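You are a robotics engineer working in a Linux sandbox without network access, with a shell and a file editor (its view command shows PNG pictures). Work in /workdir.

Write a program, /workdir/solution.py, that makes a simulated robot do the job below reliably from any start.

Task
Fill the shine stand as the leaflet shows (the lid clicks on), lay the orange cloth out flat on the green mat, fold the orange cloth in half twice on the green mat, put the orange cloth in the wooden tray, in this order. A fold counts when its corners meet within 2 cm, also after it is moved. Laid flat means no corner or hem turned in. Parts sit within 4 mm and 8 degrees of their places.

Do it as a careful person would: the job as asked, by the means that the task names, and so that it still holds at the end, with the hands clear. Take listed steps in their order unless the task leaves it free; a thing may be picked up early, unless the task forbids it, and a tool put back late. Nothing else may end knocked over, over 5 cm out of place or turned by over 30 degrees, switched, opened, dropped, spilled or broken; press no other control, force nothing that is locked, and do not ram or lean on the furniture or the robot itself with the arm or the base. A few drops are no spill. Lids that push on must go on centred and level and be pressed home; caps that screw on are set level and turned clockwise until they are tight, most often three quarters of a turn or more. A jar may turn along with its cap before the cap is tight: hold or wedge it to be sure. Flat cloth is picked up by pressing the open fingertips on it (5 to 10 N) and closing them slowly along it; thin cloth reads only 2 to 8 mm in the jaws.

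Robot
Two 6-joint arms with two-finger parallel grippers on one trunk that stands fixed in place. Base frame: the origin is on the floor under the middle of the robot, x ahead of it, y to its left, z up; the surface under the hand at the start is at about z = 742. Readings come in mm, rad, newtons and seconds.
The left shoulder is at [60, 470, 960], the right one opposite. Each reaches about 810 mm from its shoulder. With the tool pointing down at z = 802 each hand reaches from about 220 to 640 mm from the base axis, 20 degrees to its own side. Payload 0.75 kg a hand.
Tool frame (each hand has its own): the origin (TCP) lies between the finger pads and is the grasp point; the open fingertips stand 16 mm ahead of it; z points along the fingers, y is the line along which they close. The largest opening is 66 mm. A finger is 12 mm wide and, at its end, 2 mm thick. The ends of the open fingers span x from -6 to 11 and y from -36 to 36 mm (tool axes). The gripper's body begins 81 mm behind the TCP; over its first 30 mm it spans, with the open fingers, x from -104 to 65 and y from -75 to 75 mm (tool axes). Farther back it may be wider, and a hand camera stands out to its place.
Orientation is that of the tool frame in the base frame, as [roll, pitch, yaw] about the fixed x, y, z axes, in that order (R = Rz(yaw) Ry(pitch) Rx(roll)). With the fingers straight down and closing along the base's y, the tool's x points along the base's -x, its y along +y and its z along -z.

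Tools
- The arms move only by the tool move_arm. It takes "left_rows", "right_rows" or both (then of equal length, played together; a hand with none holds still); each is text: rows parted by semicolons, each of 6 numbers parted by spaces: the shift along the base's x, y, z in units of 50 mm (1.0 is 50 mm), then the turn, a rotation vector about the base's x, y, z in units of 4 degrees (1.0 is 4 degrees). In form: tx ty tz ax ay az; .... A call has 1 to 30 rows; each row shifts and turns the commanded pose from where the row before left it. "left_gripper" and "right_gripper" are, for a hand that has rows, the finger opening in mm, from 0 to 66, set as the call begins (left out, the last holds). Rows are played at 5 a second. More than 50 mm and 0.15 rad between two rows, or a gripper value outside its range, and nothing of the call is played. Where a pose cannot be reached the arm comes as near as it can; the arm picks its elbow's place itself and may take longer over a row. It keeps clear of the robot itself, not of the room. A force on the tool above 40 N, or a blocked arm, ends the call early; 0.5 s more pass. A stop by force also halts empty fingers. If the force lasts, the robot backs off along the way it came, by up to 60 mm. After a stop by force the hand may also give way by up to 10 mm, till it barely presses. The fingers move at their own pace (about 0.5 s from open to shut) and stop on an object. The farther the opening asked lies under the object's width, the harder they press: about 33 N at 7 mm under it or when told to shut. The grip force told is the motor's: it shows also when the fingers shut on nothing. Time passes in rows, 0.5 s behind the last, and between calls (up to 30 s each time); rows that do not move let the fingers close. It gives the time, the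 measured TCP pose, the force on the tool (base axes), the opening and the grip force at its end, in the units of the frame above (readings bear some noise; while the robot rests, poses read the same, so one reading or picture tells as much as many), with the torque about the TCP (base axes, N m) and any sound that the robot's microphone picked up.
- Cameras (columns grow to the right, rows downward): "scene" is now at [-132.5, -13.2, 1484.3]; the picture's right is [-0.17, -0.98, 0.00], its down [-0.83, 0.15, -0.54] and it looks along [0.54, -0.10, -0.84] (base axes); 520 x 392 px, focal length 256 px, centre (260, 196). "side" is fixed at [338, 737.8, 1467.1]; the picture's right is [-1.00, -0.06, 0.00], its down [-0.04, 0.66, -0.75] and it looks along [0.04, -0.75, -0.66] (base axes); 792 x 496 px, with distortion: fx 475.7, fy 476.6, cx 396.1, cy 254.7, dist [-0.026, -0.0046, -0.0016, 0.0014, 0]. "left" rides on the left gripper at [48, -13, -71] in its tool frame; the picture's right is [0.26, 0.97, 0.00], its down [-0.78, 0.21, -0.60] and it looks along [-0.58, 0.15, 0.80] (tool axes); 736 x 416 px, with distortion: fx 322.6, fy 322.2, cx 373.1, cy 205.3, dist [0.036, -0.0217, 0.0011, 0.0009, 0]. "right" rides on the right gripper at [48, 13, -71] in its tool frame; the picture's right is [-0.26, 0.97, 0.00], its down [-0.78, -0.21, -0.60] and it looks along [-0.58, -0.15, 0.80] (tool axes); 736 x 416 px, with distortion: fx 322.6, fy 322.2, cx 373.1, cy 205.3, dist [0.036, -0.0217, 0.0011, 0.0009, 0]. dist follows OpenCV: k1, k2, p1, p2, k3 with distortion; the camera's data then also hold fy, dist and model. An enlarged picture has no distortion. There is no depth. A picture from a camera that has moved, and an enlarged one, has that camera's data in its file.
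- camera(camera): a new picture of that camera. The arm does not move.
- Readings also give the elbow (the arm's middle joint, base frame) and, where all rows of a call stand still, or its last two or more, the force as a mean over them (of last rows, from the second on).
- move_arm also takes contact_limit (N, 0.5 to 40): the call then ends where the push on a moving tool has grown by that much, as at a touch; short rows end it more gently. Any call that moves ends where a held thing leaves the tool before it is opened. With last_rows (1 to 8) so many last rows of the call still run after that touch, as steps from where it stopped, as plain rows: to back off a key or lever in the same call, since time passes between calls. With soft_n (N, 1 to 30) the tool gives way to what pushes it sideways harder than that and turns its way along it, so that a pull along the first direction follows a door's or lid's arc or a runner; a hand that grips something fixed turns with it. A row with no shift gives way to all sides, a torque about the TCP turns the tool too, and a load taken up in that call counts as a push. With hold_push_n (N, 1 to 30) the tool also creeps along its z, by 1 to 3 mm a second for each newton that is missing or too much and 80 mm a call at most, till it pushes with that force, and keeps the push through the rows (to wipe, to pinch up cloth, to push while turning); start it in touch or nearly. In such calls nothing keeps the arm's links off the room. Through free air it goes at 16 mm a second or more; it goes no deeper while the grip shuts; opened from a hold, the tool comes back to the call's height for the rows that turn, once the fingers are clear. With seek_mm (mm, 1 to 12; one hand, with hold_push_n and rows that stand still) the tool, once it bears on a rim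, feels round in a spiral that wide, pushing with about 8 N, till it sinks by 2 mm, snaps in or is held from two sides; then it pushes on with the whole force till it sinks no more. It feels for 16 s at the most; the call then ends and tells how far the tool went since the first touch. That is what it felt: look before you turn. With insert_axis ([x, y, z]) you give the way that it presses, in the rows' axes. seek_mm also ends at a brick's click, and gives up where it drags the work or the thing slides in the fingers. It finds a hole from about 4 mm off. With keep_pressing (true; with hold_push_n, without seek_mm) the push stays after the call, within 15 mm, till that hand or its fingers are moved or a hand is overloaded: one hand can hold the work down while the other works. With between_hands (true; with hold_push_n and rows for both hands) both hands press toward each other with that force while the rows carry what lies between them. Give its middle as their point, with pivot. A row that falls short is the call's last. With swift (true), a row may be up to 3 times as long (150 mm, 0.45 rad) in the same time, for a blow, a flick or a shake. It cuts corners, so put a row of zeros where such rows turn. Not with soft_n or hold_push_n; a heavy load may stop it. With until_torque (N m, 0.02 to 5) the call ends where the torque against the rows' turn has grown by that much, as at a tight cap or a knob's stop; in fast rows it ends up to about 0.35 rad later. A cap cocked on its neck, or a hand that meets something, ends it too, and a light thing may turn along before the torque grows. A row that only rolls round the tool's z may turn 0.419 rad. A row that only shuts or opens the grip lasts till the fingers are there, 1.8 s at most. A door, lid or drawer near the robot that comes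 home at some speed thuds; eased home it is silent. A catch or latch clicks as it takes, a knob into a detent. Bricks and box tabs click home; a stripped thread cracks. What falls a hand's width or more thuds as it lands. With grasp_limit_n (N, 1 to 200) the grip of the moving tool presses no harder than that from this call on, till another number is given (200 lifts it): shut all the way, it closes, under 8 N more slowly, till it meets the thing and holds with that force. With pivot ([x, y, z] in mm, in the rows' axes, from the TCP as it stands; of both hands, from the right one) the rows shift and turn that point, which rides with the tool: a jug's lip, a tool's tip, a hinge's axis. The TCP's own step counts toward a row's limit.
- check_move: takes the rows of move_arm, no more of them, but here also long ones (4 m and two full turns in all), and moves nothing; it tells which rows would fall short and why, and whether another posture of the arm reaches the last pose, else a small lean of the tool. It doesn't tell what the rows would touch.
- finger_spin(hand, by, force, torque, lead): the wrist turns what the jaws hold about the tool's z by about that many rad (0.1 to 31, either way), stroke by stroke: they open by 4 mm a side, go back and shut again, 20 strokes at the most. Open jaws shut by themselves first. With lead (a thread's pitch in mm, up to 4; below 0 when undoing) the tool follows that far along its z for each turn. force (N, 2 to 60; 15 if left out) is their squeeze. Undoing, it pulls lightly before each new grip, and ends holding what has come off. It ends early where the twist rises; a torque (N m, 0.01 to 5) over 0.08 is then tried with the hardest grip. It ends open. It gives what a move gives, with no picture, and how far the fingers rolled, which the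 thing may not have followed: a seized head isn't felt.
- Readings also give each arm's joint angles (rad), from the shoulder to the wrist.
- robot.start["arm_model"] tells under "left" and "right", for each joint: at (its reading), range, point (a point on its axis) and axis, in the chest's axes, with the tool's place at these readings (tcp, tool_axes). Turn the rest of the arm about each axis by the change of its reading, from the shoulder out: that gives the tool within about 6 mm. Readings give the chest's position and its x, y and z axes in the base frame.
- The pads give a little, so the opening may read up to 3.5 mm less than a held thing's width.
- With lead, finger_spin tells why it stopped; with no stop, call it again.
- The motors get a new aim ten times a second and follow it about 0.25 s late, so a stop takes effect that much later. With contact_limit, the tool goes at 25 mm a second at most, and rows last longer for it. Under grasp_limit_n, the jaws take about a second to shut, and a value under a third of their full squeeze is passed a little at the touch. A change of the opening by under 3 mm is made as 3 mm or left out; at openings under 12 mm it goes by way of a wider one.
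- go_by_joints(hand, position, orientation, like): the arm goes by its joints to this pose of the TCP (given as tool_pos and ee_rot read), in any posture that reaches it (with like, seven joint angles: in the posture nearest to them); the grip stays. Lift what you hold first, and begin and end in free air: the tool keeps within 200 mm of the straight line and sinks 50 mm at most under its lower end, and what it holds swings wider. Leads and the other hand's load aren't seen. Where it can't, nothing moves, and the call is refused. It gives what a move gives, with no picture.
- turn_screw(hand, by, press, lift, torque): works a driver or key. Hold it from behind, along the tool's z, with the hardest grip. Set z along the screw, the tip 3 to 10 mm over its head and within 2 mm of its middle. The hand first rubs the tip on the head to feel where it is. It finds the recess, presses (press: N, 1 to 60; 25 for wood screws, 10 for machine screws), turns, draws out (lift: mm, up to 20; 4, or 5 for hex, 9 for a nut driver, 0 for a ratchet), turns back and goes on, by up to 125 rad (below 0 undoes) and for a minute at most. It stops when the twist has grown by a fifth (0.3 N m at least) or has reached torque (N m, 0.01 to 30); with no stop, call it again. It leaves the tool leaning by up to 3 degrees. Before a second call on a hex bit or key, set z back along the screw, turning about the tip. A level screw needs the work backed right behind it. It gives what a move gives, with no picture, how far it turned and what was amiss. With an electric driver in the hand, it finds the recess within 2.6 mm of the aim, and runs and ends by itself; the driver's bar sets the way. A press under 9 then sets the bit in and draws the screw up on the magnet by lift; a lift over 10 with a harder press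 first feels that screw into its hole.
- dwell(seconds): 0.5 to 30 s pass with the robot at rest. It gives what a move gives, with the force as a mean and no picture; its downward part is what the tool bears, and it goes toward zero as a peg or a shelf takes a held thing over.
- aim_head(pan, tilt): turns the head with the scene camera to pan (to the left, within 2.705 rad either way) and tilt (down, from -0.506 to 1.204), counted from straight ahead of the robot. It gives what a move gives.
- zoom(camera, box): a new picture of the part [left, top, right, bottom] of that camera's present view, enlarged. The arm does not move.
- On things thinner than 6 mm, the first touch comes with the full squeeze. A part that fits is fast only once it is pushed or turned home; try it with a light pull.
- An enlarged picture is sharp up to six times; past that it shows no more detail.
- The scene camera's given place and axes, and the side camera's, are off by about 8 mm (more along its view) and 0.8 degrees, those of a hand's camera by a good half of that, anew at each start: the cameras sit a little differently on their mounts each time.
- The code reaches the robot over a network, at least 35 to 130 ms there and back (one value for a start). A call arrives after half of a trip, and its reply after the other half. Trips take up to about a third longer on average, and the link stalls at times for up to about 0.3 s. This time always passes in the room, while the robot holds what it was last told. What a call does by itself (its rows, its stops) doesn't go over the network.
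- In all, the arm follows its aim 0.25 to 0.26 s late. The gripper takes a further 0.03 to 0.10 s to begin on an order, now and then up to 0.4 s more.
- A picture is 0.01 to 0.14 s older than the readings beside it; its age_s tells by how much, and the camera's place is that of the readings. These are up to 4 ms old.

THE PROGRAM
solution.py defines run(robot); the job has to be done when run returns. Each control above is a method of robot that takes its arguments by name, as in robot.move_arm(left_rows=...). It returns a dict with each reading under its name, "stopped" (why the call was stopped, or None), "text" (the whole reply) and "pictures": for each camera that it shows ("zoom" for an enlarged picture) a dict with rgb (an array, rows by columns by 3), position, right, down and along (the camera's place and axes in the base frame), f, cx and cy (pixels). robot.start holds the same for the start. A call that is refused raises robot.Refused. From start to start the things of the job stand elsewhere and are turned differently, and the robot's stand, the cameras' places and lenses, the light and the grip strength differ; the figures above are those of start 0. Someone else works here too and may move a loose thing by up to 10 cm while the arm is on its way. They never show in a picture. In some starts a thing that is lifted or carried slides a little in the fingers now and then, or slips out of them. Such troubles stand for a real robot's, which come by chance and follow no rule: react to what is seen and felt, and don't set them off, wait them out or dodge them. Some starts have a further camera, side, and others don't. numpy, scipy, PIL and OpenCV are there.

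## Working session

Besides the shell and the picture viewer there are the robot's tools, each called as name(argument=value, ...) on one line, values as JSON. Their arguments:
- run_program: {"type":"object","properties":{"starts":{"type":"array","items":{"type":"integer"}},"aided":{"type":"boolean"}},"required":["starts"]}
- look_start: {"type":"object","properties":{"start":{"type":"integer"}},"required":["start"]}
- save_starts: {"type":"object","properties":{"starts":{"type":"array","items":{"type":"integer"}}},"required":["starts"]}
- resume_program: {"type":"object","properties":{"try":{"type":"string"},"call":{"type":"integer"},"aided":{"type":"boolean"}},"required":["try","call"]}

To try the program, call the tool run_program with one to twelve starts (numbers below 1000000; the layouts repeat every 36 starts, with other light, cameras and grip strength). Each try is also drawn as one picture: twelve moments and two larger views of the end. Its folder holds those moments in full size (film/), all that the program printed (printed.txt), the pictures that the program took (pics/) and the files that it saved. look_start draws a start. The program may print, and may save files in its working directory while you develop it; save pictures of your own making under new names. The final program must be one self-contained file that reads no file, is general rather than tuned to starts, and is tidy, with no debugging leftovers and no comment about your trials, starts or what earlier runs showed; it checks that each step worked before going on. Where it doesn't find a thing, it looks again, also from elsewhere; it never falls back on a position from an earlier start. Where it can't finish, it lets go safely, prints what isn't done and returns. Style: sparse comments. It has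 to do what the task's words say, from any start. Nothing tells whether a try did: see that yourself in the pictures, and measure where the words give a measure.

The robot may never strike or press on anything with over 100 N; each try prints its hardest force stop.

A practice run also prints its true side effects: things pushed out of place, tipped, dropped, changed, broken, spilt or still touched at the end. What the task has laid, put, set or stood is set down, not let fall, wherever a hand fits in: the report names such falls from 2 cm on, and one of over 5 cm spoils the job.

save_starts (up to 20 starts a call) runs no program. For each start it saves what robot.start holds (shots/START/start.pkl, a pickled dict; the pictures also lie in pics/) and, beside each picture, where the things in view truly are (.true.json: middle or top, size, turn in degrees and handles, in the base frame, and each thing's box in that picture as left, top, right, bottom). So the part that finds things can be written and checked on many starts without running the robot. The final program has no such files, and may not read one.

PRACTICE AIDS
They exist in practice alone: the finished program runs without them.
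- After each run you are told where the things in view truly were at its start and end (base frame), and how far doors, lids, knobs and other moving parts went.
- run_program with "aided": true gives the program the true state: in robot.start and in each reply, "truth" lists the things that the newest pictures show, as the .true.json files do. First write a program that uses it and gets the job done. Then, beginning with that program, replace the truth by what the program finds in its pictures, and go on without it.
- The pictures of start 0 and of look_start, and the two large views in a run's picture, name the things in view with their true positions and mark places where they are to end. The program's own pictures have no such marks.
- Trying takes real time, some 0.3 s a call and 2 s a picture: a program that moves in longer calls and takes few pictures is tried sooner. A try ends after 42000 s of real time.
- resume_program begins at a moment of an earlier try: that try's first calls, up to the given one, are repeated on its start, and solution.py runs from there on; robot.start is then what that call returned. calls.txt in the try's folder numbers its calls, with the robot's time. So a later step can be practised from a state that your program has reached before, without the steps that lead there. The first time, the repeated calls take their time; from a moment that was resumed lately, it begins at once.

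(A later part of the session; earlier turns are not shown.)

```bash
cd /workdir && cat src/calib.py && cat src/clear.py && cat src/things.py
```

```text
from core import *
from devlib import *

# ---------------------------------------------------------------- calibration on the mat

MAT_HALF, GRID_PITCH, GRID_HALF = 220.0, 20.0, 200.0
# Outline of the fully open finger on the tool's +y side: tip, inner edge, outer edge.
FINGER_EDGES = [((7.5, 32.95, 16.28), (0.8, 32.88, 16.19), 6),
                ((-3.0, 33.32, 12.3), (-23.95, 39.18, -45.4), 14),
                ((13.51, 66.91, -28.37), (10.1, 36.56, 9.4), 14)]


def misfit(view, points, pixels, normals):
    return ((view.project(points) - pixels) * normals).sum(1)


def match_grid(view, mat, reach):
    """Finds the mat's printed lines within reach mm of where the view expects them."""
    lines = np.arange(-GRID_HALF, GRID_HALF + 1, GRID_PITCH)
    a, b = (v.ravel() for v in np.meshgrid(lines, np.r_[lines[:-1] + 6, lines[:-1] + 14]))
    points = mat.apply(np.r_[np.c_[a, b, 0 * a], np.c_[b, a, 0 * a]])
    tangents = np.repeat([mat.R[:, 1], mat.R[:, 0]], len(a), 0)
    pixels, normals = view.across(points, tangents)
    scale = np.abs(misfit(view, points + np.cross(tangents, UP), pixels, normals))
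    green = cv2.morphologyEx((greenness(view.rgb) > 0.12).astype(np.uint8), cv2.MORPH_CLOSE, disc(2))
    light = np.log(view.rgb[..., :2].sum(2, dtype=np.float32) + 10)
    ridges = (blur(light, 0.8) - blur(light, 2.2)) * cv2.erode(green, disc(3))
    offsets = np.arange(-30, 30.1, 0.5)
    scores = profiles(ridges, pixels, normals, offsets, (-3, -1.5, 0, 1.5, 3))
    scores[np.abs(offsets) > np.maximum(scale * reach, 1.6)[:, None]] = 0
    shift, height = peaks(scores, offsets)
    keep = (height > 0.015) & (scale > 0.4) & view.inside(pixels, 4) & (view.pose.local(points)[:, 2] > 20)
    return points[keep], (pixels + shift[:, None] * normals)[keep], normals[keep]


def fit_grid(view, mat, reaches):
    """The view moved to where the grid puts it, and the matches; None where they disagree."""
    for reach in reaches:
        found = match_grid(view, mat, reach)
        if len(found[0]) < 50:
            return None
        fit = solve(lambda x: np.r_[misfit(view.moved(x), *found), 0.02 * x / POSE_SCALE], np.zeros(6),
                    POSE_SCALE, loss="cauchy", f_scale=max(0.4, reach / 3))
        view = view.moved(fit.x)
    close = np.abs(misfit(view, *found)) < 0.8
    return (view, [column[close] for column in found]) if close.mean() > 0.75 else None


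def green_square(view):
    mask = largest_blob(cv2.morphologyEx((greenness(view.rgb) > 0.17).astype(np.uint8), cv2.MORPH_CLOSE, disc(2)))
    if not mask.any():
        return None
    centre, size, angle = cv2.minAreaRect(view.on_level(outline(mask), MAT_Z)[:, :2].astype(np.float32))
    if np.abs(np.array(size) / (2 * MAT_HALF) - 1).max() > 0.12:
        return None
    return Pose(at_height(centre, MAT_Z), rot_z(wrap(np.radians(angle), np.pi / 2)))


def find_mat(rig):
    """Finds the mat and corrects the head camera's pose on it."""
    for pan, tilt in ((-0.06, 0.88), (-0.15, 0.8), (0.1, 0.95), (-0.4, 0.88), (0.4, 0.88)):
        rig.take(rig.robot.aim_head(pan=pan, tilt=tilt))
        rig.take(rig.robot.dwell(seconds=0.5))
        rig.head = View(rig.robot.camera(camera="scene")["pictures"]["scene"])
        rough = green_square(rig.head)
        if rough is None:
            continue
        view = rig.head_view(rough.p - [25, 0, 0], 310)
        mat = green_square(view) or rough
        points, tangents = rectangle(np.zeros(3), MAT_HALF - 0.5, MAT_HALF - 0.5, 40)
        points, tangents = mat.apply(points), tangents @ mat.R.T
        for reach in (20, 5):
            pixels, normals = view.across(points, tangents)
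            offsets = np.arange(-reach, reach + 0.1, 0.5)
            slopes = -np.gradient(profiles(greenness(view.rgb), pixels, normals, offsets), axis=1)
            shift, height = peaks(slopes, offsets)
            keep = (height > 0.015) & view.inside(pixels, 3)
            found = points[keep], (pixels + shift[:, None] * normals)[keep], normals[keep]
            view = view.moved(solve(lambda x: np.r_[misfit(view.moved(x), *found), 0.02 * x / POSE_SCALE],
                                    np.zeros(6), POSE_SCALE, loss="cauchy").x)
        fit = fit_grid(view, mat, (5, 2))
        if fit:
            rig.head = rig.head.placed(fit[0].pose)
            return mat
    raise Trouble("the green mat was not found")


def align_by_colour(arm, shots, fingers, head, mat):
    """A rough calibration, under which the hand sees green where the head camera does."""
    patches = []
    for q, view in shots:
        small = cv2.resize(view.rgb, None, fx=0.125, fy=0.125, interpolation=cv2.INTER_AREA)
        coloured = np.ptp(small, axis=2) > 0.2 * small.max(2) + 6
        rows, columns = np.nonzero(cv2.erode(coloured.astype(np.uint8), np.ones((3, 3))))
        if len(rows):
            pixels = np.c_[columns, rows] * 8 + 3.5
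            spots = mat.local(view.placed(arm.camera(q, arm.calibration)).on_level(pixels, MAT_Z))
            near = (np.abs(spots[:, :2]) < MAT_HALF + np.array([40, 110])).all(1)
            patches.append((q, view.rays(pixels)[near] @ view.pose.R, greenness(small)[rows, columns][near]))

    def residuals(x):
        parts = [3 * x / CALIBRATION_SPREAD, misfit(shots[0][1].placed(arm.mount(x)), *fingers) / 2]
        for q, rays, seen in patches:
            if len(seen) > 50:
                camera = arm.camera(q, x)
                error = sample(reference, head.project(meet_level(camera.p, rays @ camera.R.T, MAT_Z))) - seen
                parts.append((error - np.median(error)) / 0.1)
        return np.concatenate(parts)

    for width in (24, 10, 4):
        reference = blur(greenness(head.rgb), width * head.scale(mat.p))
        arm.calibration = solve(residuals, arm.calibration, CALIBRATION_SPREAD, max_nfev=12).x


def finger_edges(opening):
    points, tangents = join(segment(*edge) for edge in FINGER_EDGES)
    points = points + [0, opening / 2 - 33, 0]
    return np.r_[points, points * [1, -1, 1]], np.r_[tangents, tangents * [-1, 1, -1]]


def finger_mask(view, opening):
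    """The part of a hand's picture that its fingers cover; the view is given in the tool's frame."""
    mask = np.zeros(view.rgb.shape[:2], np.uint8)
    for side in (1, -1):
        tip, inner, outer = view.project((np.array([edge[:2] for edge in FINGER_EDGES]) + [0, opening / 2 - 33, 0])
                                         * [1, side, 1])
        tip = tip + 0.2 * (tip - tip[::-1])
        wedge = [outer[1] + 9 * (outer[0] - outer[1]), *tip, inner[0] + 9 * (inner[1] - inner[0])]
        cv2.fillPoly(mask, [np.int32(wedge)], 1)
    return cv2.dilate(mask, disc(5))


def hand_view(rig, arm):
    view = View(rig.robot.camera(camera=arm.side)["pictures"][arm.side]).placed(arm.mount(arm.calibration))
    view.hidden = finger_mask(view, arm.opening)
    return view.placed(arm.camera(arm.joints, arm.calibration))


def fit_fingers(arm, views):
    """Places the camera on its mount by the outline of the fingers, which are dark in all views."""
    brightness = blur(np.percentile([view.rgb.max(2) for view in views], 70, axis=0), 0.7)
    dark, light = np.percentile(brightness, [20, 70])
    points, tangents = finger_edges(arm.opening)
    for reach, ceiling in ((45, 0.4), (12, 0.6), (3, 2)):
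        pixels, normals = views[0].placed(arm.mount(arm.calibration)).across(points, tangents)
        offsets = np.arange(-reach, reach + 0.1, 0.5)
        levels = np.minimum((profiles(brightness, pixels, normals, offsets) - dark) / (light - dark), ceiling)
        shift, height = peaks(np.gradient(levels, axis=1), offsets)
        keep = (height > 0.025) & views[0].inside(pixels, 3)
        found = points[keep], (pixels + shift[:, None] * normals)[keep], normals[keep]
        arm.calibration = solve(lambda x: np.r_[misfit(views[0].placed(arm.mount(x)), *found), x / CALIBRATION_SPREAD],
                                arm.calibration, CALIBRATION_SPREAD / 10).x
    return found


def fit_arm(arm, shots, head, mat):
    """Fits the arm's calibration to its (joints, view) shots; tells whether they bear it out."""
    lens = shots[0][1]

    def errors(x):
        return [misfit(lens.placed(arm.camera(q, x)), *found) for q, found in grids]

    def residuals(x):
        return np.concatenate([error * 8 / np.sqrt(len(error)) for error in errors(x)]
                              + [x / CALIBRATION_SPREAD * 0.5, misfit(lens.placed(arm.mount(x)), *fingers)])

    arm.calibration = np.zeros(15)
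    fingers = fit_fingers(arm, [view for _, view in shots])
    align_by_colour(arm, shots, fingers, head, mat)
    for reaches in ((9, 5, 2, 1), (3, 1)):
        fits = [(q, fit_grid(view.placed(arm.camera(q, arm.calibration)), mat, reaches)) for q, view in shots]
        grids = [(q, fit[1]) for q, fit in fits if fit]
        start = arm.calibration
        while len(grids) >= 3:
            arm.calibration = solve(residuals, start, CALIBRATION_SPREAD / 10).x
            misfits = [np.median(np.abs(error)) for error in errors(arm.calibration)]
            if max(misfits) < 0.9:
                break
            del grids[np.argmax(misfits)]
    log(arm.side, len(shots), len(grids), np.round([np.median(np.abs(e)) for e in errors(arm.calibration)], 2).tolist(), (arm.calibration / CALIBRATION_SPREAD).round(1).tolist(), len(fingers[0]), np.median(np.abs(misfit(lens.placed(arm.mount(arm.calibration)), *fingers))).round(2))  # DEV
    return len(grids) >= 5 and len(fingers[0]) > 45 and np.abs(arm.calibration / CALIBRATION_SPREAD).max() < 5


def calibrate_hands(rig, mat):
    """Learns where each hand and its camera truly are from pictures of the mat's grid."""
    # Place from the mat's middle, turn and lean in degrees.
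    stations = {rig.left: [(-150, 240, 170, -50, 0), (-60, 230, 150, -95, 10), (50, 260, 160, -140, 10),
                           (20, 330, 190, -90, 0), (-190, 330, 180, -70, 15), (-200, 170, 150, 0, -5),
                           (-170, 150, 150, -50, 25), (-100, 200, 190, -70, 5), (-20, 240, 170, -110, 15),
                           (-180, 220, 170, -30, 10), (-40, 200, 140, -150, 10), (-120, 260, 150, -80, -10)],
                rig.right: [(-150, -160, 170, 30, 0), (-20, -190, 130, 90, 0), (100, -160, 140, 130, 20),
                            (-110, -60, 150, 70, 25), (-200, -20, 150, -20, 0), (-200, -170, 130, -10, 15),
                            (-170, -220, 110, 50, -5), (-100, -220, 190, 60, 5), (20, -210, 170, 100, 15),
                            (-180, -140, 170, 20, 10), (-40, -200, 140, 150, 10), (-120, -260, 150, 80, -10)]}
    shots = {arm: [] for arm in rig.arms}
    pending = list(rig.arms)
    for index in range(len(stations[rig.left])):
        rig.move({arm: [arm.easy_tool(mat.p + stations[arm][index][:3], *np.radians(stations[arm][index][3:]))]
                  for arm in pending}, grip=66, rest=3)
        for arm in pending:
            shots[arm].append((arm.joints, hand_view(rig, arm)))
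        if index in (6, 9, 11):
            pending = [arm for arm in pending if not fit_arm(arm, shots[arm], rig.head, mat)]
        if not pending:
            return
    raise Trouble("the %s hand could not be calibrated" % pending[0].side)


def recentre(rig, mat):
    """Shifts the frame, which came from the head camera, so that the shoulders are in their places."""
    shift = -at_height(np.mean([arm.calibration[12:] for arm in rig.arms], 0), 0)
    rig.head = rig.head.placed(rig.head.pose.shifted(shift))
    for arm in rig.arms:
        arm.calibration[12:] += shift
        arm.aim = arm.aim.shifted(shift)
    return mat.shifted(shift)
from core import *

# ---------------------------------------------------------------- clearance

class Solid:
    """An upright box with rounded upright edges, from the table to top; a cylinder if half is zero."""

    def __init__(self, pose, half, radius, top):
        self.pose, self.half, self.radius, self.top = pose, np.array(half, float), radius, top

    def distance(self, points):
        side = box_distance(self.pose.local(points), self.half, self.radius)
        above = points[:, 2] - self.top
        return np.where((side > 0) & (above > 0), np.hypot(side, above), np.maximum(side, above))


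def post(point, radius, top):
    return Solid(Pose(point), (0, 0), radius, top)


def block(low, high, pitch=14.0):
    axes = [np.linspace(a, b, int(np.ceil(abs(b - a) / pitch)) + 1) for a, b in zip(low, high)]
    return np.stack(np.meshgrid(*axes), -1).reshape(-1, 3)


HAND_BODY = [block((-38, -76, -112), (32, 76, -78)), block((-110, -24, -160), (-38, 24, -81)),
             block((30, -30, -90), (64, 30, -56)), block((-40, -38, -230), (36, 38, -112), 24)]


def hand_pieces(opening):
    """The hand as convex clouds of points in the tool's frame."""
    finger = np.concatenate([block((-5 - 0.32 * back, opening / 2, 16 - back),
                                   (10 + 0.28 * back, opening / 2 + min(2.5 + 0.57 * back, 42), 16 - back), 7)
                             for back in (0, 4, 9, 16, 25, 36, 49, 64, 80)])
    return [finger, finger * [1, -1, 1]] + HAND_BODY


def hand_points(opening):
    return np.concatenate(hand_pieces(opening))


def hide_arm(view, arm):
    """Marks what the arm covers in a picture from the head."""
    shoulder, elbow, wrist = (block(point - 35, point + 35, 70) + arm.calibration[12:]
                              for point in arm.chain(arm.joints + arm.calibration[:6])[1][1:4])
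    links = [np.r_[shoulder, elbow], np.r_[elbow, wrist]]
    for points in links + [arm.pose.apply(piece) for piece in hand_pieces(arm.opening)]:
        cv2.fillConvexPoly(view.hidden, cv2.convexHull(np.int32(np.clip(view.project(points), -9999, 9999))), 1)


def clearance(pose, solids, points):
    points = pose.apply(points)
    return min([solid.distance(points).min() for solid in solids], default=999.0)
from core import *
from calib import *

# ---------------------------------------------------------------- rigid things

# Weights on the logarithms of red, green and blue that tell a piece from what is round it.
DARK, LIGHT, BLUE, YELLOW, RED = np.array([[-0.2, -0.3, -0.3], [0, 0.2, 0.7], [-0.6, 0, 0.6], [0.4, 0.3, -0.7],
                                           [0.8, -1.1, 0.3]])


def lathe(*rings, at=(0, 0)):
    """Points on circles, each given as (radius, height)."""
    return np.concatenate([circle(at_height(at, z), radius, 48)[0] for radius, z in rings])


def slab(half_x, half_y, low, high, rounding=0.0, at=(0, 0)):
    ball = lathe(*[(np.cos(a), np.sin(a)) for a in np.linspace(-1.5, 1.5, 9)])[::3] if rounding else np.zeros((1, 3))
    corners = [(at[0] + x * (half_x - rounding), at[1] + y * (half_y - rounding), z)
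               for x in (-1, 1) for y in (-1, 1) for z in (low + rounding, high - rounding)]
    return np.concatenate([corner + rounding * ball for corner in corners])


def log_colours(rgb):
    return np.log(blur(rgb, 0.7) + 8)


def silhouette(view, pose, pieces):
    """Points, pixels, outward normals and tints along the outlines of convex pieces, the top one first."""
    found, hulls = [], []
    for points, tint in pieces:
        pixels = view.project(pose.apply(points)).astype(np.float32)
        ring = cv2.convexHull(pixels, clockwise=True, returnPoints=False)[:, 0]
        ring = np.r_[ring, ring[0]]
        run = np.r_[0, np.cumsum(norm(np.diff(points[ring], axis=0)))]
        stops = np.linspace(0, run[-1], int(np.clip(run[-1] / 3, 16, 90)), endpoint=False) + 0.1
        spots, ahead = (np.stack([np.interp(stops + shift, run, column) for column in points[ring].T], -1)
                        for shift in (0, 0.2))
        at, normals = view.across(pose.apply(spots), (ahead - spots) @ pose.R.T)
        keep = view.inside(at, 3) & (sample(view.hidden, at[None])[0] == 0)
        for hull in hulls:
            keep &= [cv2.pointPolygonTest(hull, (float(x), float(y)), True) < -1 for x, y in at]
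        hulls.append(pixels[ring])
        found.append((spots[keep], at[keep], normals[keep], np.tile(tint, (keep.sum(), 1))))
    return join(found)


def match_edges(view, colours, pose, pieces, reach):
    """Finds the pieces' outlines within reach mm; also tells how many points were sought."""
    points, pixels, normals, tints = silhouette(view, pose, pieces)
    if len(points) == 0:
        return (points, pixels, normals), 0
    span = np.ceil(max(reach * view.scale(pose.apply(points)).mean(), 2))
    offsets = np.arange(-span, span + 0.1, 0.5)
    slopes = -np.gradient((profiles(colours, pixels, normals, offsets, (-1, 0, 1)) * tints[:, None]).sum(2), axis=1)
    shift, height = peaks(slopes * (1 - 0.5 * (offsets / span) ** 2), offsets)
    keep = height > 0.018
    return (points[keep], (pixels + shift[:, None] * normals)[keep], normals[keep]), len(points)


def fit_pose(views, pieces, pose, spread, reaches=(6, 3, 1.5, 0.8), pivot=(0, 0, 0)):
    """The pose that fits the pictures best, and the share of the outline that is seen there.

    spread tells how far the pose may shift along, and turn about, its own axes at pivot."""
    colours = [log_colours(view.rgb) for view in views]
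    free = np.diag(np.array(spread, float))[np.flatnonzero(spread)]
    x, support = np.zeros(len(free)), 0.0

    def place(x):
        return pose @ Pose(pivot).moved(x @ free) @ Pose(pivot).inverse()

    def errors(x):
        moved = place(x)
        return np.concatenate([misfit(view, moved.apply(points), pixels, normals)
                               for view, (points, pixels, normals) in zip(views, matches)])

    for reach in reaches:
        matches, sought = zip(*[match_edges(*pair, place(x), pieces, reach) for pair in zip(views, colours)])
        if len(errors(x)) < 14:
            return pose, 0.0
        slack = max(0.5, reach * views[0].scale(pose.apply(pivot)) / 4)
        x = solve(lambda x: np.r_[errors(x), x * 0.5], x, np.full(len(x), 0.1), loss="cauchy", f_scale=slack).x
        support = (np.abs(errors(x)) < 2 * slack).sum() / max(sum(sought), 30)
    return place(x), support


def level_grid(centre, half, z):
    return np.stack(np.mgrid[-half[0]:half[0]:2.0, -half[1]:half[1]:2.0, 0:1], -1)[:, :, 0] + at_height(centre, z)


def shades(view):
    """Red over green, green over blue and brightness, each against the table's wood."""
    logs = log_colours(view.rgb)
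    image = np.dstack([logs[..., :2] - logs[..., 1:], logs[..., 1]])
    wood = (np.abs(image[..., :2] - [0.16, 0.4]) < [0.14, 0.2]).all(2) & (view.hidden == 0)
    return image - np.float32(np.median(image[wood], 0) if wood.mean() > 0.05 else [0.15, 0.35, 4.9])


class Patch:
    """A level cut through a thing, and its shade with the leeway of that."""

    def __init__(self, z, half, radius, shade, leeway):
        self.z, self.half, self.radius, self.shade, self.leeway = z, half, radius, shade, leeway

    def scores(self, view, image, grid, yaws):
        pixels = view.project(grid + self.z * UP)
        like = np.exp(-0.5 * norm((image - self.shade) / self.leeway) ** 2) * (view.hidden == 0)
        plan = sample(like, pixels) * view.inside(pixels)
        size = int(norm(self.half) + self.radius + 10) // 2
        window = 2.0 * np.stack(np.mgrid[-size:size + 1, -size:size + 1], -1)
        scores = []
        for yaw in yaws:
            distance = box_distance(window @ rot_z(yaw)[:2, :2], self.half, self.radius)
            inside, border = distance < 0, (distance > 3) & (distance < 10)
            scores.append(cv2.filter2D(plan, -1, inside / inside.sum() - 0.7 * border / border.sum()))
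        return np.maximum(scores, 0)


class Kind:
    """What a thing looks like; its own frame lies in the middle of its foot."""

    def __init__(self, name, half, radius, height, pieces, patches, period=0, enough=0.55):
        self.name, self.half, self.radius, self.height = name, np.array(half, float), radius, height
        self.pieces, self.patches, self.period, self.enough = pieces, patches, np.radians(period), enough

    def refine(self, views, pose):
        reaches = (24, 12, 6, 3, 1.5, 0.8)[0 if self.half.min() > 100 else 2:]
        return fit_pose(views, self.pieces, pose, [6, 6, 0, 0, 0, 0.08 if self.period else 0], reaches)

    def search(self, view, centre, half, foot=TABLE_Z):
        """The likeliest pose of the thing, standing within half of centre, and its support."""
        grid = level_grid(centre, half, foot)
        yaws = np.radians(np.arange(0, 180, 6)) if self.period else [0.0]
        image = shades(view)
        scores = np.prod([patch.scores(view, image, grid, yaws) for patch in self.patches], 0) ** (1 / len(self.patches))
        top = scores.max(0)
        cells = np.argwhere((top == ndimage.maximum_filter(top, 11)) & (top > max(0.15, 0.5 * top.max())))
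        fits = [self.refine([view], Pose(grid[i, j], rot_z(yaws[scores[:, i, j].argmax()] + turn)))
                for i, j in sorted(cells, key=lambda cell: -top[tuple(cell)])[:4]
                for turn in np.arange(0, max(self.period - 0.1, 0.1), np.pi / 2)]
        return max(fits, key=lambda fit: fit[1], default=(None, 0.0))


TIN = Kind("wax tin", (0, 0), 26, 29,
           [(lathe((23.05, 29)), DARK)],
           [Patch(29, (0, 0), 22, (0.07, -0.18, -0.8), (0.08, 0.07, 0.35))], enough=0.62)
LID = Kind("tin lid", (0, 0), 27, 10,
           [(lathe((18.5, 10)), BLUE), (lathe((21.3, 10)), YELLOW), (lathe((27, 9), (27, 5)), BLUE)],
           [Patch(9, (0, 0), 26, (-0.56, -0.92, -0.6), (0.2, 0.2, 0.35))])
BRUSH = Kind("brush", (52, 14), 3, 30,
             [(slab(54.7, 16.75, 12.5, 30.2, 4), RED)],
             [Patch(24, (51, 13), 3, (0.56, -0.18, -0.65), (0.2, 0.14, 0.5))], period=180)
BOTTLE = Kind("bottle", (0, 0), 16, 70,
              [(lathe((9.6, 69.7), (9.6, 56.3)), DARK), (lathe((9.6, 56.3), (16, 48.3), (16, 31)), LIGHT),
               (lathe((16, 31), (16, 22.5)), DARK), (lathe((16, 22.5), (16, 0)), BLUE)],
              [Patch(64, (0, 0), 10, (-0.14, -0.32, -1.1), (0.1, 0.12, 0.6)),
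               Patch(28, (0, 0), 13, (-0.13, -0.27, 0.3), (0.08, 0.1, 0.35))])
DAUBER = Kind("dauber", (0, 0), 13, 106,
              [(lathe((12.8, 104.3), (11, 88.3)), DARK), (lathe((11.4, 88.3), (11.4, 80)), YELLOW),
               (lathe((5.5, 80), (5.5, 2), (4, 0)), YELLOW)],
              [Patch(98, (0, 0), 13, (-0.02, -0.22, -0.9), (0.08, 0.09, 0.55)),
               Patch(12, (18, 18), 1, (-0.33, -0.42, -0.5), (0.12, 0.12, 0.5))], enough=0.48)

STAND_TOP, BUSH_TOP = 18.0, 38.0
TIN_POCKET, BOTTLE_POCKET, SLOT, BUSH = (-24.4, 50.1), (-24.4, -45.0), (35.6, 25.0), (35.5, -66.3)
STAND = Kind("shine stand", (65, 90), 0, STAND_TOP,
             [(lathe((5.6, BUSH_TOP), at=BUSH), DARK), (lathe((12, BUSH_TOP), (12, STAND_TOP), at=BUSH), YELLOW),
              (lathe((26.9, STAND_TOP), at=TIN_POCKET), DARK), (lathe((16.8, STAND_TOP), at=BOTTLE_POCKET), DARK),
              (slab(15.1, 52.1, STAND_TOP, STAND_TOP, at=SLOT), DARK)]
             + [(lathe((3.6, STAND_TOP), (2.5, STAND_TOP + 1), at=(56.3 * x, 81.2 * y)), BLUE)
                for x in (-1, 1) for y in (-1, 1)] + [(slab(65, 90, 0, STAND_TOP), YELLOW)],
             [Patch(14, (65, 90), 0, (0.12, 0.16, 0), (0.06, 0.08, 0.5))], period=360)
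TRAY = Kind("wooden tray", (128, 114), 0, 26,
            [(slab(127, 113, 0, 25.5, 2), 0.5 * DARK + RED)],
            [Patch(16, (128, 114), 0, (0.2, 0, -0.6), (0.1, 0.12, 0.45))], period=180)


def find_plate(view, centre, half):
    """The blue plate of the next job, as a pose and half sides; None if it is not in view."""
    grid = level_grid(centre, half, TABLE_Z + 6)
    pixels = view.project(grid)
    blue = (norm((sample(shades(view), pixels)[..., :2] - [-0.45, -0.66])) < 0.17) & view.inside(pixels)
    blue = cv2.morphologyEx(blue.astype(np.uint8), cv2.MORPH_OPEN, disc(2))
    if blue.sum() < 1500:
        return None
    middle, size, angle = cv2.minAreaRect(grid[largest_blob(blue) > 0][:, :2].astype(np.float32))
    return Pose(at_height(middle, TABLE_Z), rot_z(np.radians(angle))), np.array(size) / 2
```

```bash
cd /workdir && cat src/fill.py && cat dev/fill024.py && cat dev/sum.sh && for n in 2 6 9 10 11 3; do echo == $n; grep -E "NOTE|TR |RESULT|state" runs/039_start$n/log.txt; done
```

```text
from devlib import *
from calib import *
from things import *
from clear import *

# ---------------------------------------------------------------- filling the stand

POCKET_FLOOR, HOLDER_TOP, LID_SEAT = 8.0, 28.0, 21.0
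PAD = np.array([2.5, 0.0, 10.0])
ROBOT_BASE = Solid(Pose([-120, 0, 0]), (300, 700), 0, 870)


class Part:
    """A loose part: where the fingertips take it, and its seat and the rim round that on the stand."""

    def __init__(self, kind, width, tip_z, spot, seat_z, rim_z, foot=TABLE_Z):
        self.kind, self.width, self.tip_z, self.foot = kind, width, tip_z, foot
        self.seat, self.depth = at_height(spot, seat_z), rim_z - seat_z
        self.rise = kind.height - tip_z + 14
        self.pose = self.doubted = None
        half = kind.half + kind.radius
        self.points = (block(np.r_[-half, 0], np.r_[half, kind.height], 10) if kind.period
                       else lathe((kind.radius, 0), (kind.radius, kind.height))[::3])

    @property
    def solid(self):
        return Solid(self.pose, self.kind.half, self.kind.radius, self.pose.p[2] + self.kind.height)

    def grip(self, yaw, tilt, shift):
        """The tool's pose in the part's frame."""
        axes = rot_z(yaw) @ rot_y(-tilt) @ TOOL_DOWN
        height = self.tip_z + 6 * np.cos(tilt) + 6 * abs(np.sin(tilt))
        return Pose(height * UP + shift * towards(yaw) - axes @ PAD, axes)


class Filling:
    def __init__(self, rig, mat):
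        self.rig, self.mat, self.arm = rig, mat, rig.left
        self.tin = Part(TIN, 52, 13, TIN_POCKET, POCKET_FLOOR, STAND_TOP)
        self.lid = Part(LID, 54, 2, TIN_POCKET, POCKET_FLOOR + LID_SEAT, POCKET_FLOOR + TIN.height)
        self.brush = Part(BRUSH, 34, 15, SLOT, POCKET_FLOOR, STAND_TOP)
        self.bottle = Part(BOTTLE, 31, 28, BOTTLE_POCKET, POCKET_FLOOR, STAND_TOP)
        self.dauber = Part(DAUBER, 24, 82, BUSH, POCKET_FLOOR, BUSH_TOP, foot=TABLE_Z + 4)
        self.parts = [self.tin, self.lid, self.brush, self.bottle, self.dauber]
        self.middle = mat.apply([-40, 340, 0])
        self.stand, self.fixed = None, [ROBOT_BASE]

    def solids(self, but=None):
        return self.fixed + [part.solid for part in self.parts if part is not but and part.pose]

    def look(self, point, yaw, distance=190.0):
        """A picture from the hand with point in the clear space beyond the fingertips."""
        arm = self.arm
        pose = arm.easy_tool(point + distance * UP, yaw)
        for _ in range(4):
            camera = pose @ arm.mount(arm.calibration)
            pose = arm.easy_tool(pose.p + point - camera.apply(distance * unit([0, -0.25, 1])), yaw)
            pose = arm.easy_tool(at_height(pose.p, max(pose.p[2], TABLE_Z + 145)), yaw)
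        self.rig.move({arm: [pose]}, grip=66, rest=3)
        return hand_view(self.rig, arm)

    def head_view(self, point, radius):
        view = self.rig.head_view(point, radius)
        hide_arm(view, self.arm)
        return view

    def outlooks(self):
        """Views of the stand's surroundings, each with the half sides of what to search in it."""
        yield self.head_view(self.middle + 20 * UP, 330), (260, 280)
        yield self.head_view(self.middle + 20 * UP, 450), (330, 400)
        for shift in ((-90, -70, 0), (-90, 80, 0), (70, 80, 0), (70, -70, 0)):
            view = self.look(self.middle + shift, self.arm.outward(self.middle + shift), 260)
            self.rig.park(self.arm)
            yield view, (330, 400)

    def locate(self, part, view, half):
        """Finds a loose part on the table or on top of the stand."""
        pose, support = part.kind.search(view, self.middle, half, part.foot)
        if pose:
            top = view.project(pose.p + part.kind.height * UP)
            raised = view.on_level(top, TABLE_Z + STAND_TOP + part.kind.height)
            if box_distance(self.stand.local(raised), STAND.half, 0) < 0:
                pose, support = part.kind.search(view, raised, (90, 90), TABLE_Z + STAND_TOP)
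        log('   ', part.kind.name, round(support, 2), end='')  # DEV
        if support > part.kind.enough:
            part.pose = pose
        return support > part.kind.enough

    def survey(self, first):
        """Looks for the parts from first on."""
        for view, half in self.outlooks():
            found = [self.locate(part, view, half) for part in self.parts[self.parts.index(first):]]
            log()  # DEV
            if found[0]:
                return view
            keep('lost', view)  # DEV
        raise Trouble("the %s was not found" % first.kind.name)

    def find_stand(self):
        for view, half in self.outlooks():
            self.stand, support = STAND.search(view, self.middle, half)
            if support > STAND.enough:
                break
        else:
            raise Trouble("the shine stand was not found")
        plate = find_plate(view, self.middle, (300, 400))
        self.survey(self.dauber)
        out = self.arm.outward(self.stand.p)
        views = [self.look(self.stand.p + STAND_TOP * UP, out + turn) for turn in (-0.9, 0.4)]
        self.rig.park(self.arm)
        pose, support = STAND.refine(views, self.stand)
        log('stand', round(support, 2), self.mat.local(self.stand.p), self.mat.local(pose.p), round((pose.yaw - self.mat.yaw) * 57, 2))  # DEV
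        if support > STAND.enough:
            self.stand = pose
        self.fixed += [Solid(self.stand, STAND.half, 0, TABLE_Z + STAND_TOP),
                       post(self.stand.apply(at_height(BUSH, 0)), 12, TABLE_Z + BUSH_TOP),
                       Solid(Pose(self.dauber.pose.p, self.mat.R), (20, 20), 0, TABLE_Z + HOLDER_TOP + 2)]
        if plate:
            self.fixed += [Solid(*plate, 1, TABLE_Z + 9), Solid(plate[0], plate[1] - 15, 0, TABLE_Z + 28)]

    def goal(self, part):
        if part is self.lid:
            return Pose(self.tin.pose.p + LID_SEAT * UP)
        return self.stand @ Pose(part.seat, rot_z(np.pi / 2))

    def plan(self, part):
        """The grip and the part's pose in its seat that leave the hand most room."""
        arm, goal, solids = self.arm, self.goal(part), self.solids(part)
        turns = np.radians(np.arange(0, 360, 180 if part.kind.period else 15))
        wide, narrow = hand_points(min(66, part.width + 14)), hand_points(min(66, part.width + 8))

        def merit(tool, points, others):
            if not (arm.can_take(tool) and arm.can_take(tool.shifted(45 * UP))):
                return -np.inf
            q = arm.joints_for(tool)
            strain = 0.5 * q[5] ** 2 + 2 * q[3] ** 2 + 25 * max(0, q[1] - 0.85)
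            return min(clearance(tool, others, points), 12) - strain

        best = (-np.inf,)
        for shift in (0, 12, -12) if part.kind.period else (0,):
            for tilt in np.radians([0, 8, -8, 16, -16, 22, -22, 28, -28, 34, -34, 40, -40, 48, 56]):
                grips = [part.grip(turn, tilt, shift) for turn in turns]
                taking = np.array([merit(part.pose @ grip, wide, solids) for grip in grips])
                setting = np.array([merit(goal @ grip, narrow, solids[:1] + solids[2:]) for grip in grips])
                score = (min(taking.max(), setting.max()) + 0.2 * (taking.max() + setting.max())
                         - 8 * abs(tilt) - 0.05 * abs(shift))
                if score > best[0]:
                    best = score, grips[taking.argmax()], turns[setting.argmax()] - turns[taking.argmax()]
                    chosen = np.round([score, taking.max(), setting.max(), shift, tilt * 57.3])  # DEV
        if best[0] == -np.inf:
            raise Trouble("the %s is out of reach" % part.kind.name)
        log('plan', part.kind.name, chosen)  # DEV
        return best[1], goal @ Pose(np.zeros(3), rot_z(best[2]))

    def travel(self, goal, points, solids, **options):
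        """Goes to goal at the lowest height at which points, in the tool's frame, pass over everything."""
        arm = self.arm
        for lift in range(0, 160, 8):
            ends = [Pose(at_height(pose.p, max(arm.aim.p[2], goal.p[2]) + lift), pose.R) for pose in (arm.aim, goal)]
            if min(clearance(pose, solids, points) for pose in arm.line(*ends, 24)) > 9:
                break
        return self.rig.move({arm: ends + [goal]}, step=30, rest=3, **options)

    def withdraw(self, rise):
        arm = self.arm
        top = at_height(arm.aim.p, max(arm.aim.p[2] + rise + 10, TABLE_Z + 160))
        if not self.rig.move({arm: [arm.aim.shifted(rise * UP), arm.easy_tool(top, arm.aim.yaw), arm.home]}, free=False):
            self.rig.move({arm: [arm.easy_tool(top, arm.aim.yaw), arm.home]})

    def holds(self, part):
        return abs(self.arm.opening - part.width) < 5

    def take(self, part):
        """Grips the part; returns the grip and the part's pose in its seat, or None."""
        rig, arm = self.rig, self.arm
        overview = self.survey(part)
        grip, goal = self.plan(part)
        expected, opening = part.pose, min(66, part.width + 14)
        if not self.travel((expected @ grip).shifted(part.rise * UP), hand_points(66), self.solids(), grip=66):
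            return None
        view = hand_view(rig, arm)
        turn = 0.03 if part.kind.period else 0
        pose, support = fit_pose([view], part.kind.pieces, expected, [1, 1, 1, 0, 0, turn])
        log('  near', round(support, 2), pose.p - expected.p, ptruth(rig, self.mat, part.kind, pose))  # DEV
        keep(part.kind.name + ' near', view, pose)  # DEV
        if support < 0.45 or norm(expected.twist_to(pose) * [1, 1, 1, 0, 0, 60]) > 5:
            # It has been moved, or it lies askew: that shows if it is found in the same place again.
            again = part.doubted is not None and norm(part.doubted - expected.p) < 3
            part.doubted = expected.p
            if not again:
                return None
            pose, support = fit_pose([view, overview], part.kind.pieces, expected, [5, 5, 5, 0.15, 0.15, 3 * turn],
                                     (12, 8, 5, 3, 1.5))
            log('  askew', round(support, 2), expected.twist_to(pose) * S6, ptruth(rig, self.mat, part.kind, pose))  # DEV
        if support > 0.45:
            part.pose = pose
        tool = part.pose @ grip
        rig.move({arm: [tool.shifted((part.rise - 8) * UP)]}, grip=opening)
        rig.settle({arm: tool.shifted((part.rise - 9) * UP)}, 1.5, 2)
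        if rig.move({arm: [tool]}, step=8, rest=1) and arm.pose.p[2] < tool.p[2] + 4:
            rig.move({arm: [tool]}, grip=0, grasp_limit_n=25, free=False)
            st(rig, '  shut', arm)  # DEV
            if self.holds(part):
                grip = part.pose.inverse() @ arm.pose
                return grip.shifted(-grip.R[:, 1] * (grip.p @ grip.R[:, 1])), goal
            rig.move({arm: [tool]}, grip=opening, free=False)
        return None

    def in_hand(self, part, grip):
        """Where the tool is on the held part, as the hand and the head see it."""
        arm = self.arm
        middle = arm.pose.apply(grip.local(part.kind.height / 2 * UP))
        views = [hand_view(self.rig, arm), self.head_view(middle, 140)]
        local = [view.placed(arm.pose.inverse() @ view.pose) for view in views]
        pieces = [(grip.local(points), tint) for points, tint in part.kind.pieces]
        slip, support = max((fit_pose(local, pieces, Pose(np.zeros(3)), [3, 0.5, 2, 0.005, 0.06, 0.005], reaches, PAD)
                             for reaches in ((3, 1.5, 0.8), (6, 3, 1.5, 0.8), (14, 9, 6, 3, 1.5, 0.8))),
                            key=lambda fit: fit[1])
        log('  in hand', round(support, 2), slip.apply(PAD) - PAD, np.degrees(rotvec(slip.R)), ptruth(self.rig, self.mat, part.kind, arm.pose @ slip @ grip.inverse()))  # DEV
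        keep(part.kind.name + ' held', views, arm.pose, grip, slip)  # DEV
        return grip @ slip.inverse() if support > 0.3 else grip

    def insert(self, tool, depth):
        """Lowers the held part by depth past a rim, stirring where it catches."""
        rig, arm = self.rig, self.arm
        tool = tool.shifted(-0.8 * towards(arm.outward(tool.p)))
        rig.move({arm: [tool.shifted((depth + 4) * UP)]}, step=5, rest=1)
        rig.settle({arm: tool.shifted((depth + 3) * UP)}, 1.0, 2)
        height, radii = depth, [3.5, 2.5, 2.5, 1.5]
        ways = np.r_[circle(np.zeros(3), 1, 12)[0], np.zeros((1, 3))]
        for _ in range(8):
            level = tool.shifted((height - 4.5 if height > max(depth - 7, 3) else -1.5) * UP)
            rig.move({arm: [level]}, step=2.5, rest=1, free=False)
            height = arm.pose.p[2] - tool.p[2]
            st(rig, '  down %.1f' % height, arm)  # DEV
            if height < 2.5 or not radii or arm.opening < 5:
                break
            if arm.pose.p[2] > level.p[2] + 2:
                radius = radii.pop()
                rig.play({arm: [arm.straining(tool.shifted(height * UP + radius * way), 2.5 * way - 4.5 * UP)
                                for way in ways]}, free=False)
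                height = arm.pose.p[2] - tool.p[2]
                st(rig, '  stir', arm)  # DEV
        return height < 2.5 and arm.opening > 5

    def carry(self, part, grip, goal, depth):
        """Brings the held part into a seat of that depth; returns the last grip and whether it sank home."""
        rig, arm = self.rig, self.arm
        rig.move({arm: [arm.aim.shifted((36 if part is self.dauber else 12) * UP)]}, step=8, free=False)
        for _ in range(4):
            points = np.r_[hand_points(part.width), grip.local(part.points)]
            if self.holds(part):
                self.travel((goal @ grip).shifted((depth + 12) * UP), points, self.solids(part))
            if not self.holds(part):
                break
            grip = self.in_hand(part, grip)
            if self.insert(goal @ grip, depth):
                return grip, True
            peek(rig, goal.p + 25 * UP, 90)  # DEV
        return grip, False

    def press_lid(self, snaps):
        """Presses on the lid with the shut fingertips until it clicks."""
        rig, arm = self.rig, self.arm
        top = self.lid.pose.p + LID.height * UP
        tool = arm.easy_tool(top, arm.outward(top))
        tool = tool.shifted(-tool.R @ FINGERTIP)
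        rig.move({arm: [tool.shifted(12 * UP)]}, grip=0, rest=3)
        rig.move({arm: [tool.shifted(1.5 * UP)]}, step=3, free=False)
        for force in (8, 16, 23, 29, 34, 38):
            if not rig.move({arm: [arm.aim]}, rows=3, rest=1, push=-force * UP) or rig.snaps > snaps:
                break
        st(rig, '  pressed %d' % force, arm)  # DEV
        rig.move({arm: [tool.shifted(3 * UP), tool.shifted(25 * UP)]}, rows=3, free=False)
        rig.move({arm: [arm.aim]}, grip=66, rest=2, free=False)

    def sits(self, part, goal, views):
        """Whether the pictures show the part in its seat."""
        if part is self.dauber:
            pose, support = fit_pose(views, DAUBER.pieces[:1], goal, [0, 0, 1.5, 0.05, 0.05, 0], (9, 5, 3, 1.5))
        else:
            pose, support = fit_pose(views, part.kind.pieces, goal, [1.5, 1.5, 1.5, 0.02, 0.02, 0.02 * bool(part.kind.period)])
        middle = part.kind.height / 2 * UP
        log('  placed', round(support, 2), pose.apply(middle) - goal.apply(middle), goal.twist_to(pose)[3:] * 57, ptruth(self.rig, self.mat, part.kind, goal))  # DEV
        keep(part.kind.name + ' placed', views, pose)  # DEV
        part.pose = Pose(at_height(pose.apply(middle), goal.p[2]), goal.R)
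        return support > 0.3 and norm(pose.apply(middle) - goal.apply(middle)) < 4.5 and norm(goal.twist_to(pose)[3:]) < 0.09

    def put(self, part):
        rig, arm = self.rig, self.arm
        taken = self.take(part)
        if not taken:
            self.withdraw(part.rise)
            return False
        (grip, goal), snaps = taken, rig.snaps
        grip, home = self.carry(part, grip, goal, part.depth)
        if self.holds(part) and not home:
            self.carry(part, grip, part.pose, TABLE_Z + HOLDER_TOP - part.foot if part is self.dauber else 3)
        if self.holds(part):
            rig.move({arm: [arm.pose]}, rows=2, push=-2 * UP)
            rig.move({arm: [arm.aim]}, grip=min(66, part.width + 10), free=False)
        rig.move({arm: [arm.aim.shifted(part.rise * UP)]}, step=12, rest=3, free=False)
        if home and part is self.lid:
            part.pose = goal
            self.press_lid(snaps)
            home = rig.snaps > snaps
        view = hand_view(rig, arm)
        self.withdraw(20)
        return home and self.sits(part, goal, [view, self.head_view(goal.p + 30 * UP, 140)])
import sys; sys.path.insert(0,'/workdir/src')
from fill import *
def run(robot):
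    rig,mat=begin(robot); f=Filling(rig,mat); f.find_stand()
    try:
        for p in f.parts:
            if not any(f.put(p) for _ in range(4)): raise Trouble('not put '+p.kind.name)
        log('ALL FILLED')
    except Trouble as e: log('TROUBLE',e)
    rig.head_view(f.stand.p+30*UP,250)
    checkpoint(rig,mat,'filled')
#!/bin/bash
for d in $(ls -dv /workdir/runs/$1_*); do echo "${d##*_start}: $(grep -E 'ALL|TROUBLE|STOPPED|REFUSED|TEXT|RESULT' $d/log.txt | grep -vE "snap|TEXT close" | sed 's/stopped in row//; s/; the commanded.*//; s/, approached as far.*(row/ (row/' | cut -c1-${2:-90} | head -8 | tr '\n' '|') $(grep -A20 Traceback $d/printed.txt | tail -3)"; done
== 2
NOTE flat FL,FR,NR,NL [[147,83,2],[119,-210,1],[-215,-203,1],[-207,89,1]] seen 
RESULT flat 0.97
state flat at call 25
NOTE lay1 FL,FR,NR,NL [[-48,152,1],[-37,-141,1],[182,-143,150],[187,142,146]] seen [[-49,152],[-37,-140]]
NOTE fold1 FL,FR,NR,NL [[-147,87,1],[-138,-208,1],[-146,-216,1],[-148,79,2]] seen 
RESULT f1 xy 11 3d 11 [[-1, -7, 1], [-8, -7, 0]]
state fold1 at call 45
RESULT grip r2.5 l2.5
NOTE apex FL,FR,NR,NL [[-158,13,110],[-11,12,1],[-1,0,1],[-157,17,124]] seen 
TR over xy 40 3d 54 [[-40,7,23],[-11,12,1],[-2,-4,1],[-39,9,37]]
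TR free xy 28 3d 33 [[-18,11,22],[-11,12,1],[-1,-7,1],[7,0,16]]
TR ironed xy 23 3d 26 [[-7,6,10],[-8,15,1],[-1,-6,1],[7,1,16]]
TR fold2 xy 23 3d 27 [[-11,1,13],[-10,13,1],[-2,-8,1],[7,-2,15]]
state fold2 at call 74
== 6
NOTE flat FL,FR,NR,NL [[146,98,2],[141,-191,1],[-210,-203,1],[-203,88,1]] seen 
RESULT flat 0.99
state flat at call 24
NOTE lay1 FL,FR,NR,NL [[-52,167,1],[-56,-123,1],[182,-141,148],[186,146,142]] seen [[-53,168],[-56,-122]]
NOTE fold1 FL,FR,NR,NL [[-150,99,1],[-153,-194,1],[-156,-206,1],[-142,91,5]] seen 
RESULT f1 xy 12 3d 12 [[8, -7, 4], [-2, -12, 0]]
state fold1 at call 42
RESULT grip r7.3 l3.0
NOTE apex FL,FR,NR,NL [[-158,0,113],[-12,5,1],[-2,2,1],[-158,10,136]] seen 
TR over xy 43 3d 60 [[-40,3,20],[-11,6,1],[0,0,1],[-41,13,43]]
TR free xy 20 3d 23 [[-9,4,21],[-11,6,1],[0,-1,1],[6,15,12]]
TR ironed xy 20 3d 20 [[1,2,6],[-11,5,1],[-2,-4,2],[8,11,2]]
TR fold2 xy 18 3d 21 [[-3,-2,11],[-12,3,1],[-3,-6,1],[6,8,10]]
state fold2 at call 70
== 9
NOTE flat FL,FR,NR,NL [[148,97,3],[143,-194,6],[-204,-208,1],[-204,86,1]] seen 
RESULT flat 1.0
state flat at call 25
NOTE lay1 FL,FR,NR,NL [[-48,166,1],[-47,-125,1],[181,-140,150],[187,145,147]] seen [[-49,167],[-45,-126]]
NOTE fold1 FL,FR,NR,NL [[-162,93,1],[-158,-202,1],[-157,-211,3],[-153,85,4]] seen 
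RESULT f1 xy 12 3d 12 [[9, -7, 3], [1, -8, 2]]
state fold1 at call 44
RESULT grip r3.1 l5.2
NOTE apex FL,FR,NR,NL [[-160,-5,117],[-9,2,1],[-1,3,3],[-163,0,131]] seen 
TR over xy 42 3d 54 [[-37,7,21],[-9,2,1],[-1,1,2],[-43,8,36]]
TR pinned xy 35 3d 54 [[-19,13,42],[3,-1,1],[11,-4,1],[7,22,43]]
TR free xy 31 3d 33 [[20,2,18],[2,-2,1],[10,-5,2],[31,9,11]]
TR ironed xy 30 3d 32 [[18,-1,17],[-1,-2,1],[6,-6,2],[29,5,11]]
TR fold2 xy 30 3d 32 [[17,-3,17],[-1,-3,1],[6,-7,2],[29,4,10]]
state fold2 at call 76
== 10
NOTE flat FL,FR,NR,NL [[144,107,2],[144,-185,2],[-206,-201,1],[-205,92,1]] seen 
RESULT flat 1.0
state flat at call 24
NOTE lay1 FL,FR,NR,NL [[-49,172,1],[-56,-120,1],[182,-141,147],[186,146,143]] seen [[-49,172],[-56,-119]]
NOTE fold1 FL,FR,NR,NL [[-148,106,1],[-155,-188,1],[-158,-198,1],[-143,97,3]] seen 
RESULT f1 xy 10 3d 10 [[4, -9, 2], [-3, -9, 0]]
state fold1 at call 43
RESULT grip r2.3 l8.4
NOTE apex FL,FR,NR,NL [[-163,3,118],[-12,5,1],[-2,2,1],[-166,5,117]] seen 
TR over xy 45 3d 46 [[-46,9,12],[-12,4,1],[-2,-3,1],[-40,10,23]]
TR free xy 43 3d 44 [[-21,6,21],[-12,4,1],[-2,-3,1],[21,11,11]]
TR ironed xy 34 3d 35 [[15,32,7],[0,6,1],[8,-2,2],[31,12,14]]
TR fold2 xy 32 3d 34 [[11,20,18],[0,4,1],[9,-4,1],[32,10,13]]
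state fold2 at call 72
== 11
NOTE flat FL,FR,NR,NL [[146,99,2],[143,-192,1],[-208,-205,1],[-202,87,1]] seen 
RESULT flat 0.99
state flat at call 25
NOTE lay1 FL,FR,NR,NL [[-47,148,1],[-29,-143,1],[180,-142,144],[186,146,146]] seen [[-48,149],[-29,-143]]
NOTE fold1 FL,FR,NR,NL [[-150,76,1],[-128,-217,1],[-120,-227,7],[-140,67,4]] seen 
RESULT f1 xy 13 3d 14 [[10, -8, 3], [8, -9, 6]]
state fold1 at call 45
RESULT grip r3.1 l2.4
NOTE apex FL,FR,NR,NL [[-153,-3,108],[-9,1,1],[0,5,4],[-153,7,121]] seen 
TR over xy 41 3d 51 [[-41,1,17],[-9,1,1],[0,3,2],[-41,9,32]]
TR pinned xy 40 3d 46 [[-37,11,5],[-7,2,1],[2,4,2],[-28,27,29]]
TR free xy 16 3d 19 [[-4,-2,13],[-4,-1,1],[5,-1,1],[10,5,12]]
TR ironed xy 14 3d 17 [[3,-5,11],[-2,-1,1],[6,-3,1],[12,2,11]]
TR fold2 xy 13 3d 17 [[4,-6,10],[-2,-2,1],[6,-4,1],[11,1,11]]
state fold2 at call 79
== 3
NOTE flat FL,FR,NR,NL [[144,108,2],[142,-184,1],[-208,-199,1],[-208,93,1]] seen 
RESULT flat 1.0
state flat at call 24
NOTE lay1 FL,FR,NR,NL [[-47,171,1],[-57,-120,1],[181,-142,150],[186,144,145]] seen [[-47,172],[-56,-120]]
NOTE fold1 FL,FR,NR,NL [[-152,110,1],[-162,-185,1],[-165,-195,1],[-143,101,5]] seen 
RESULT f1 xy 13 3d 13 [[8, -9, 4], [-3, -9, 0]]
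state fold1 at call 42
RESULT grip r10.8 l10.2
NOTE apex FL,FR,NR,NL [[-254,113,1],[-13,4,1],[-1,3,1],[-171,2,128]] seen 
TR over xy 207 3d 207 [[-170,120,3],[-13,3,1],[0,1,1],[-41,7,39]]
TR pinned xy 202 3d 202 [[-158,130,4],[-13,7,1],[-1,2,2],[-6,12,16]]
TR free xy 204 3d 204 [[-157,132,12],[-14,4,1],[-2,-1,1],[-3,10,19]]
TR ironed xy 179 3d 181 [[-91,150,29],[-13,2,1],[-3,-5,1],[2,4,10]]
TR fold2 xy 181 3d 183 [[-94,152,27],[-15,1,1],[-5,-6,1],[0,3,15]]
state fold2 at call 75
```

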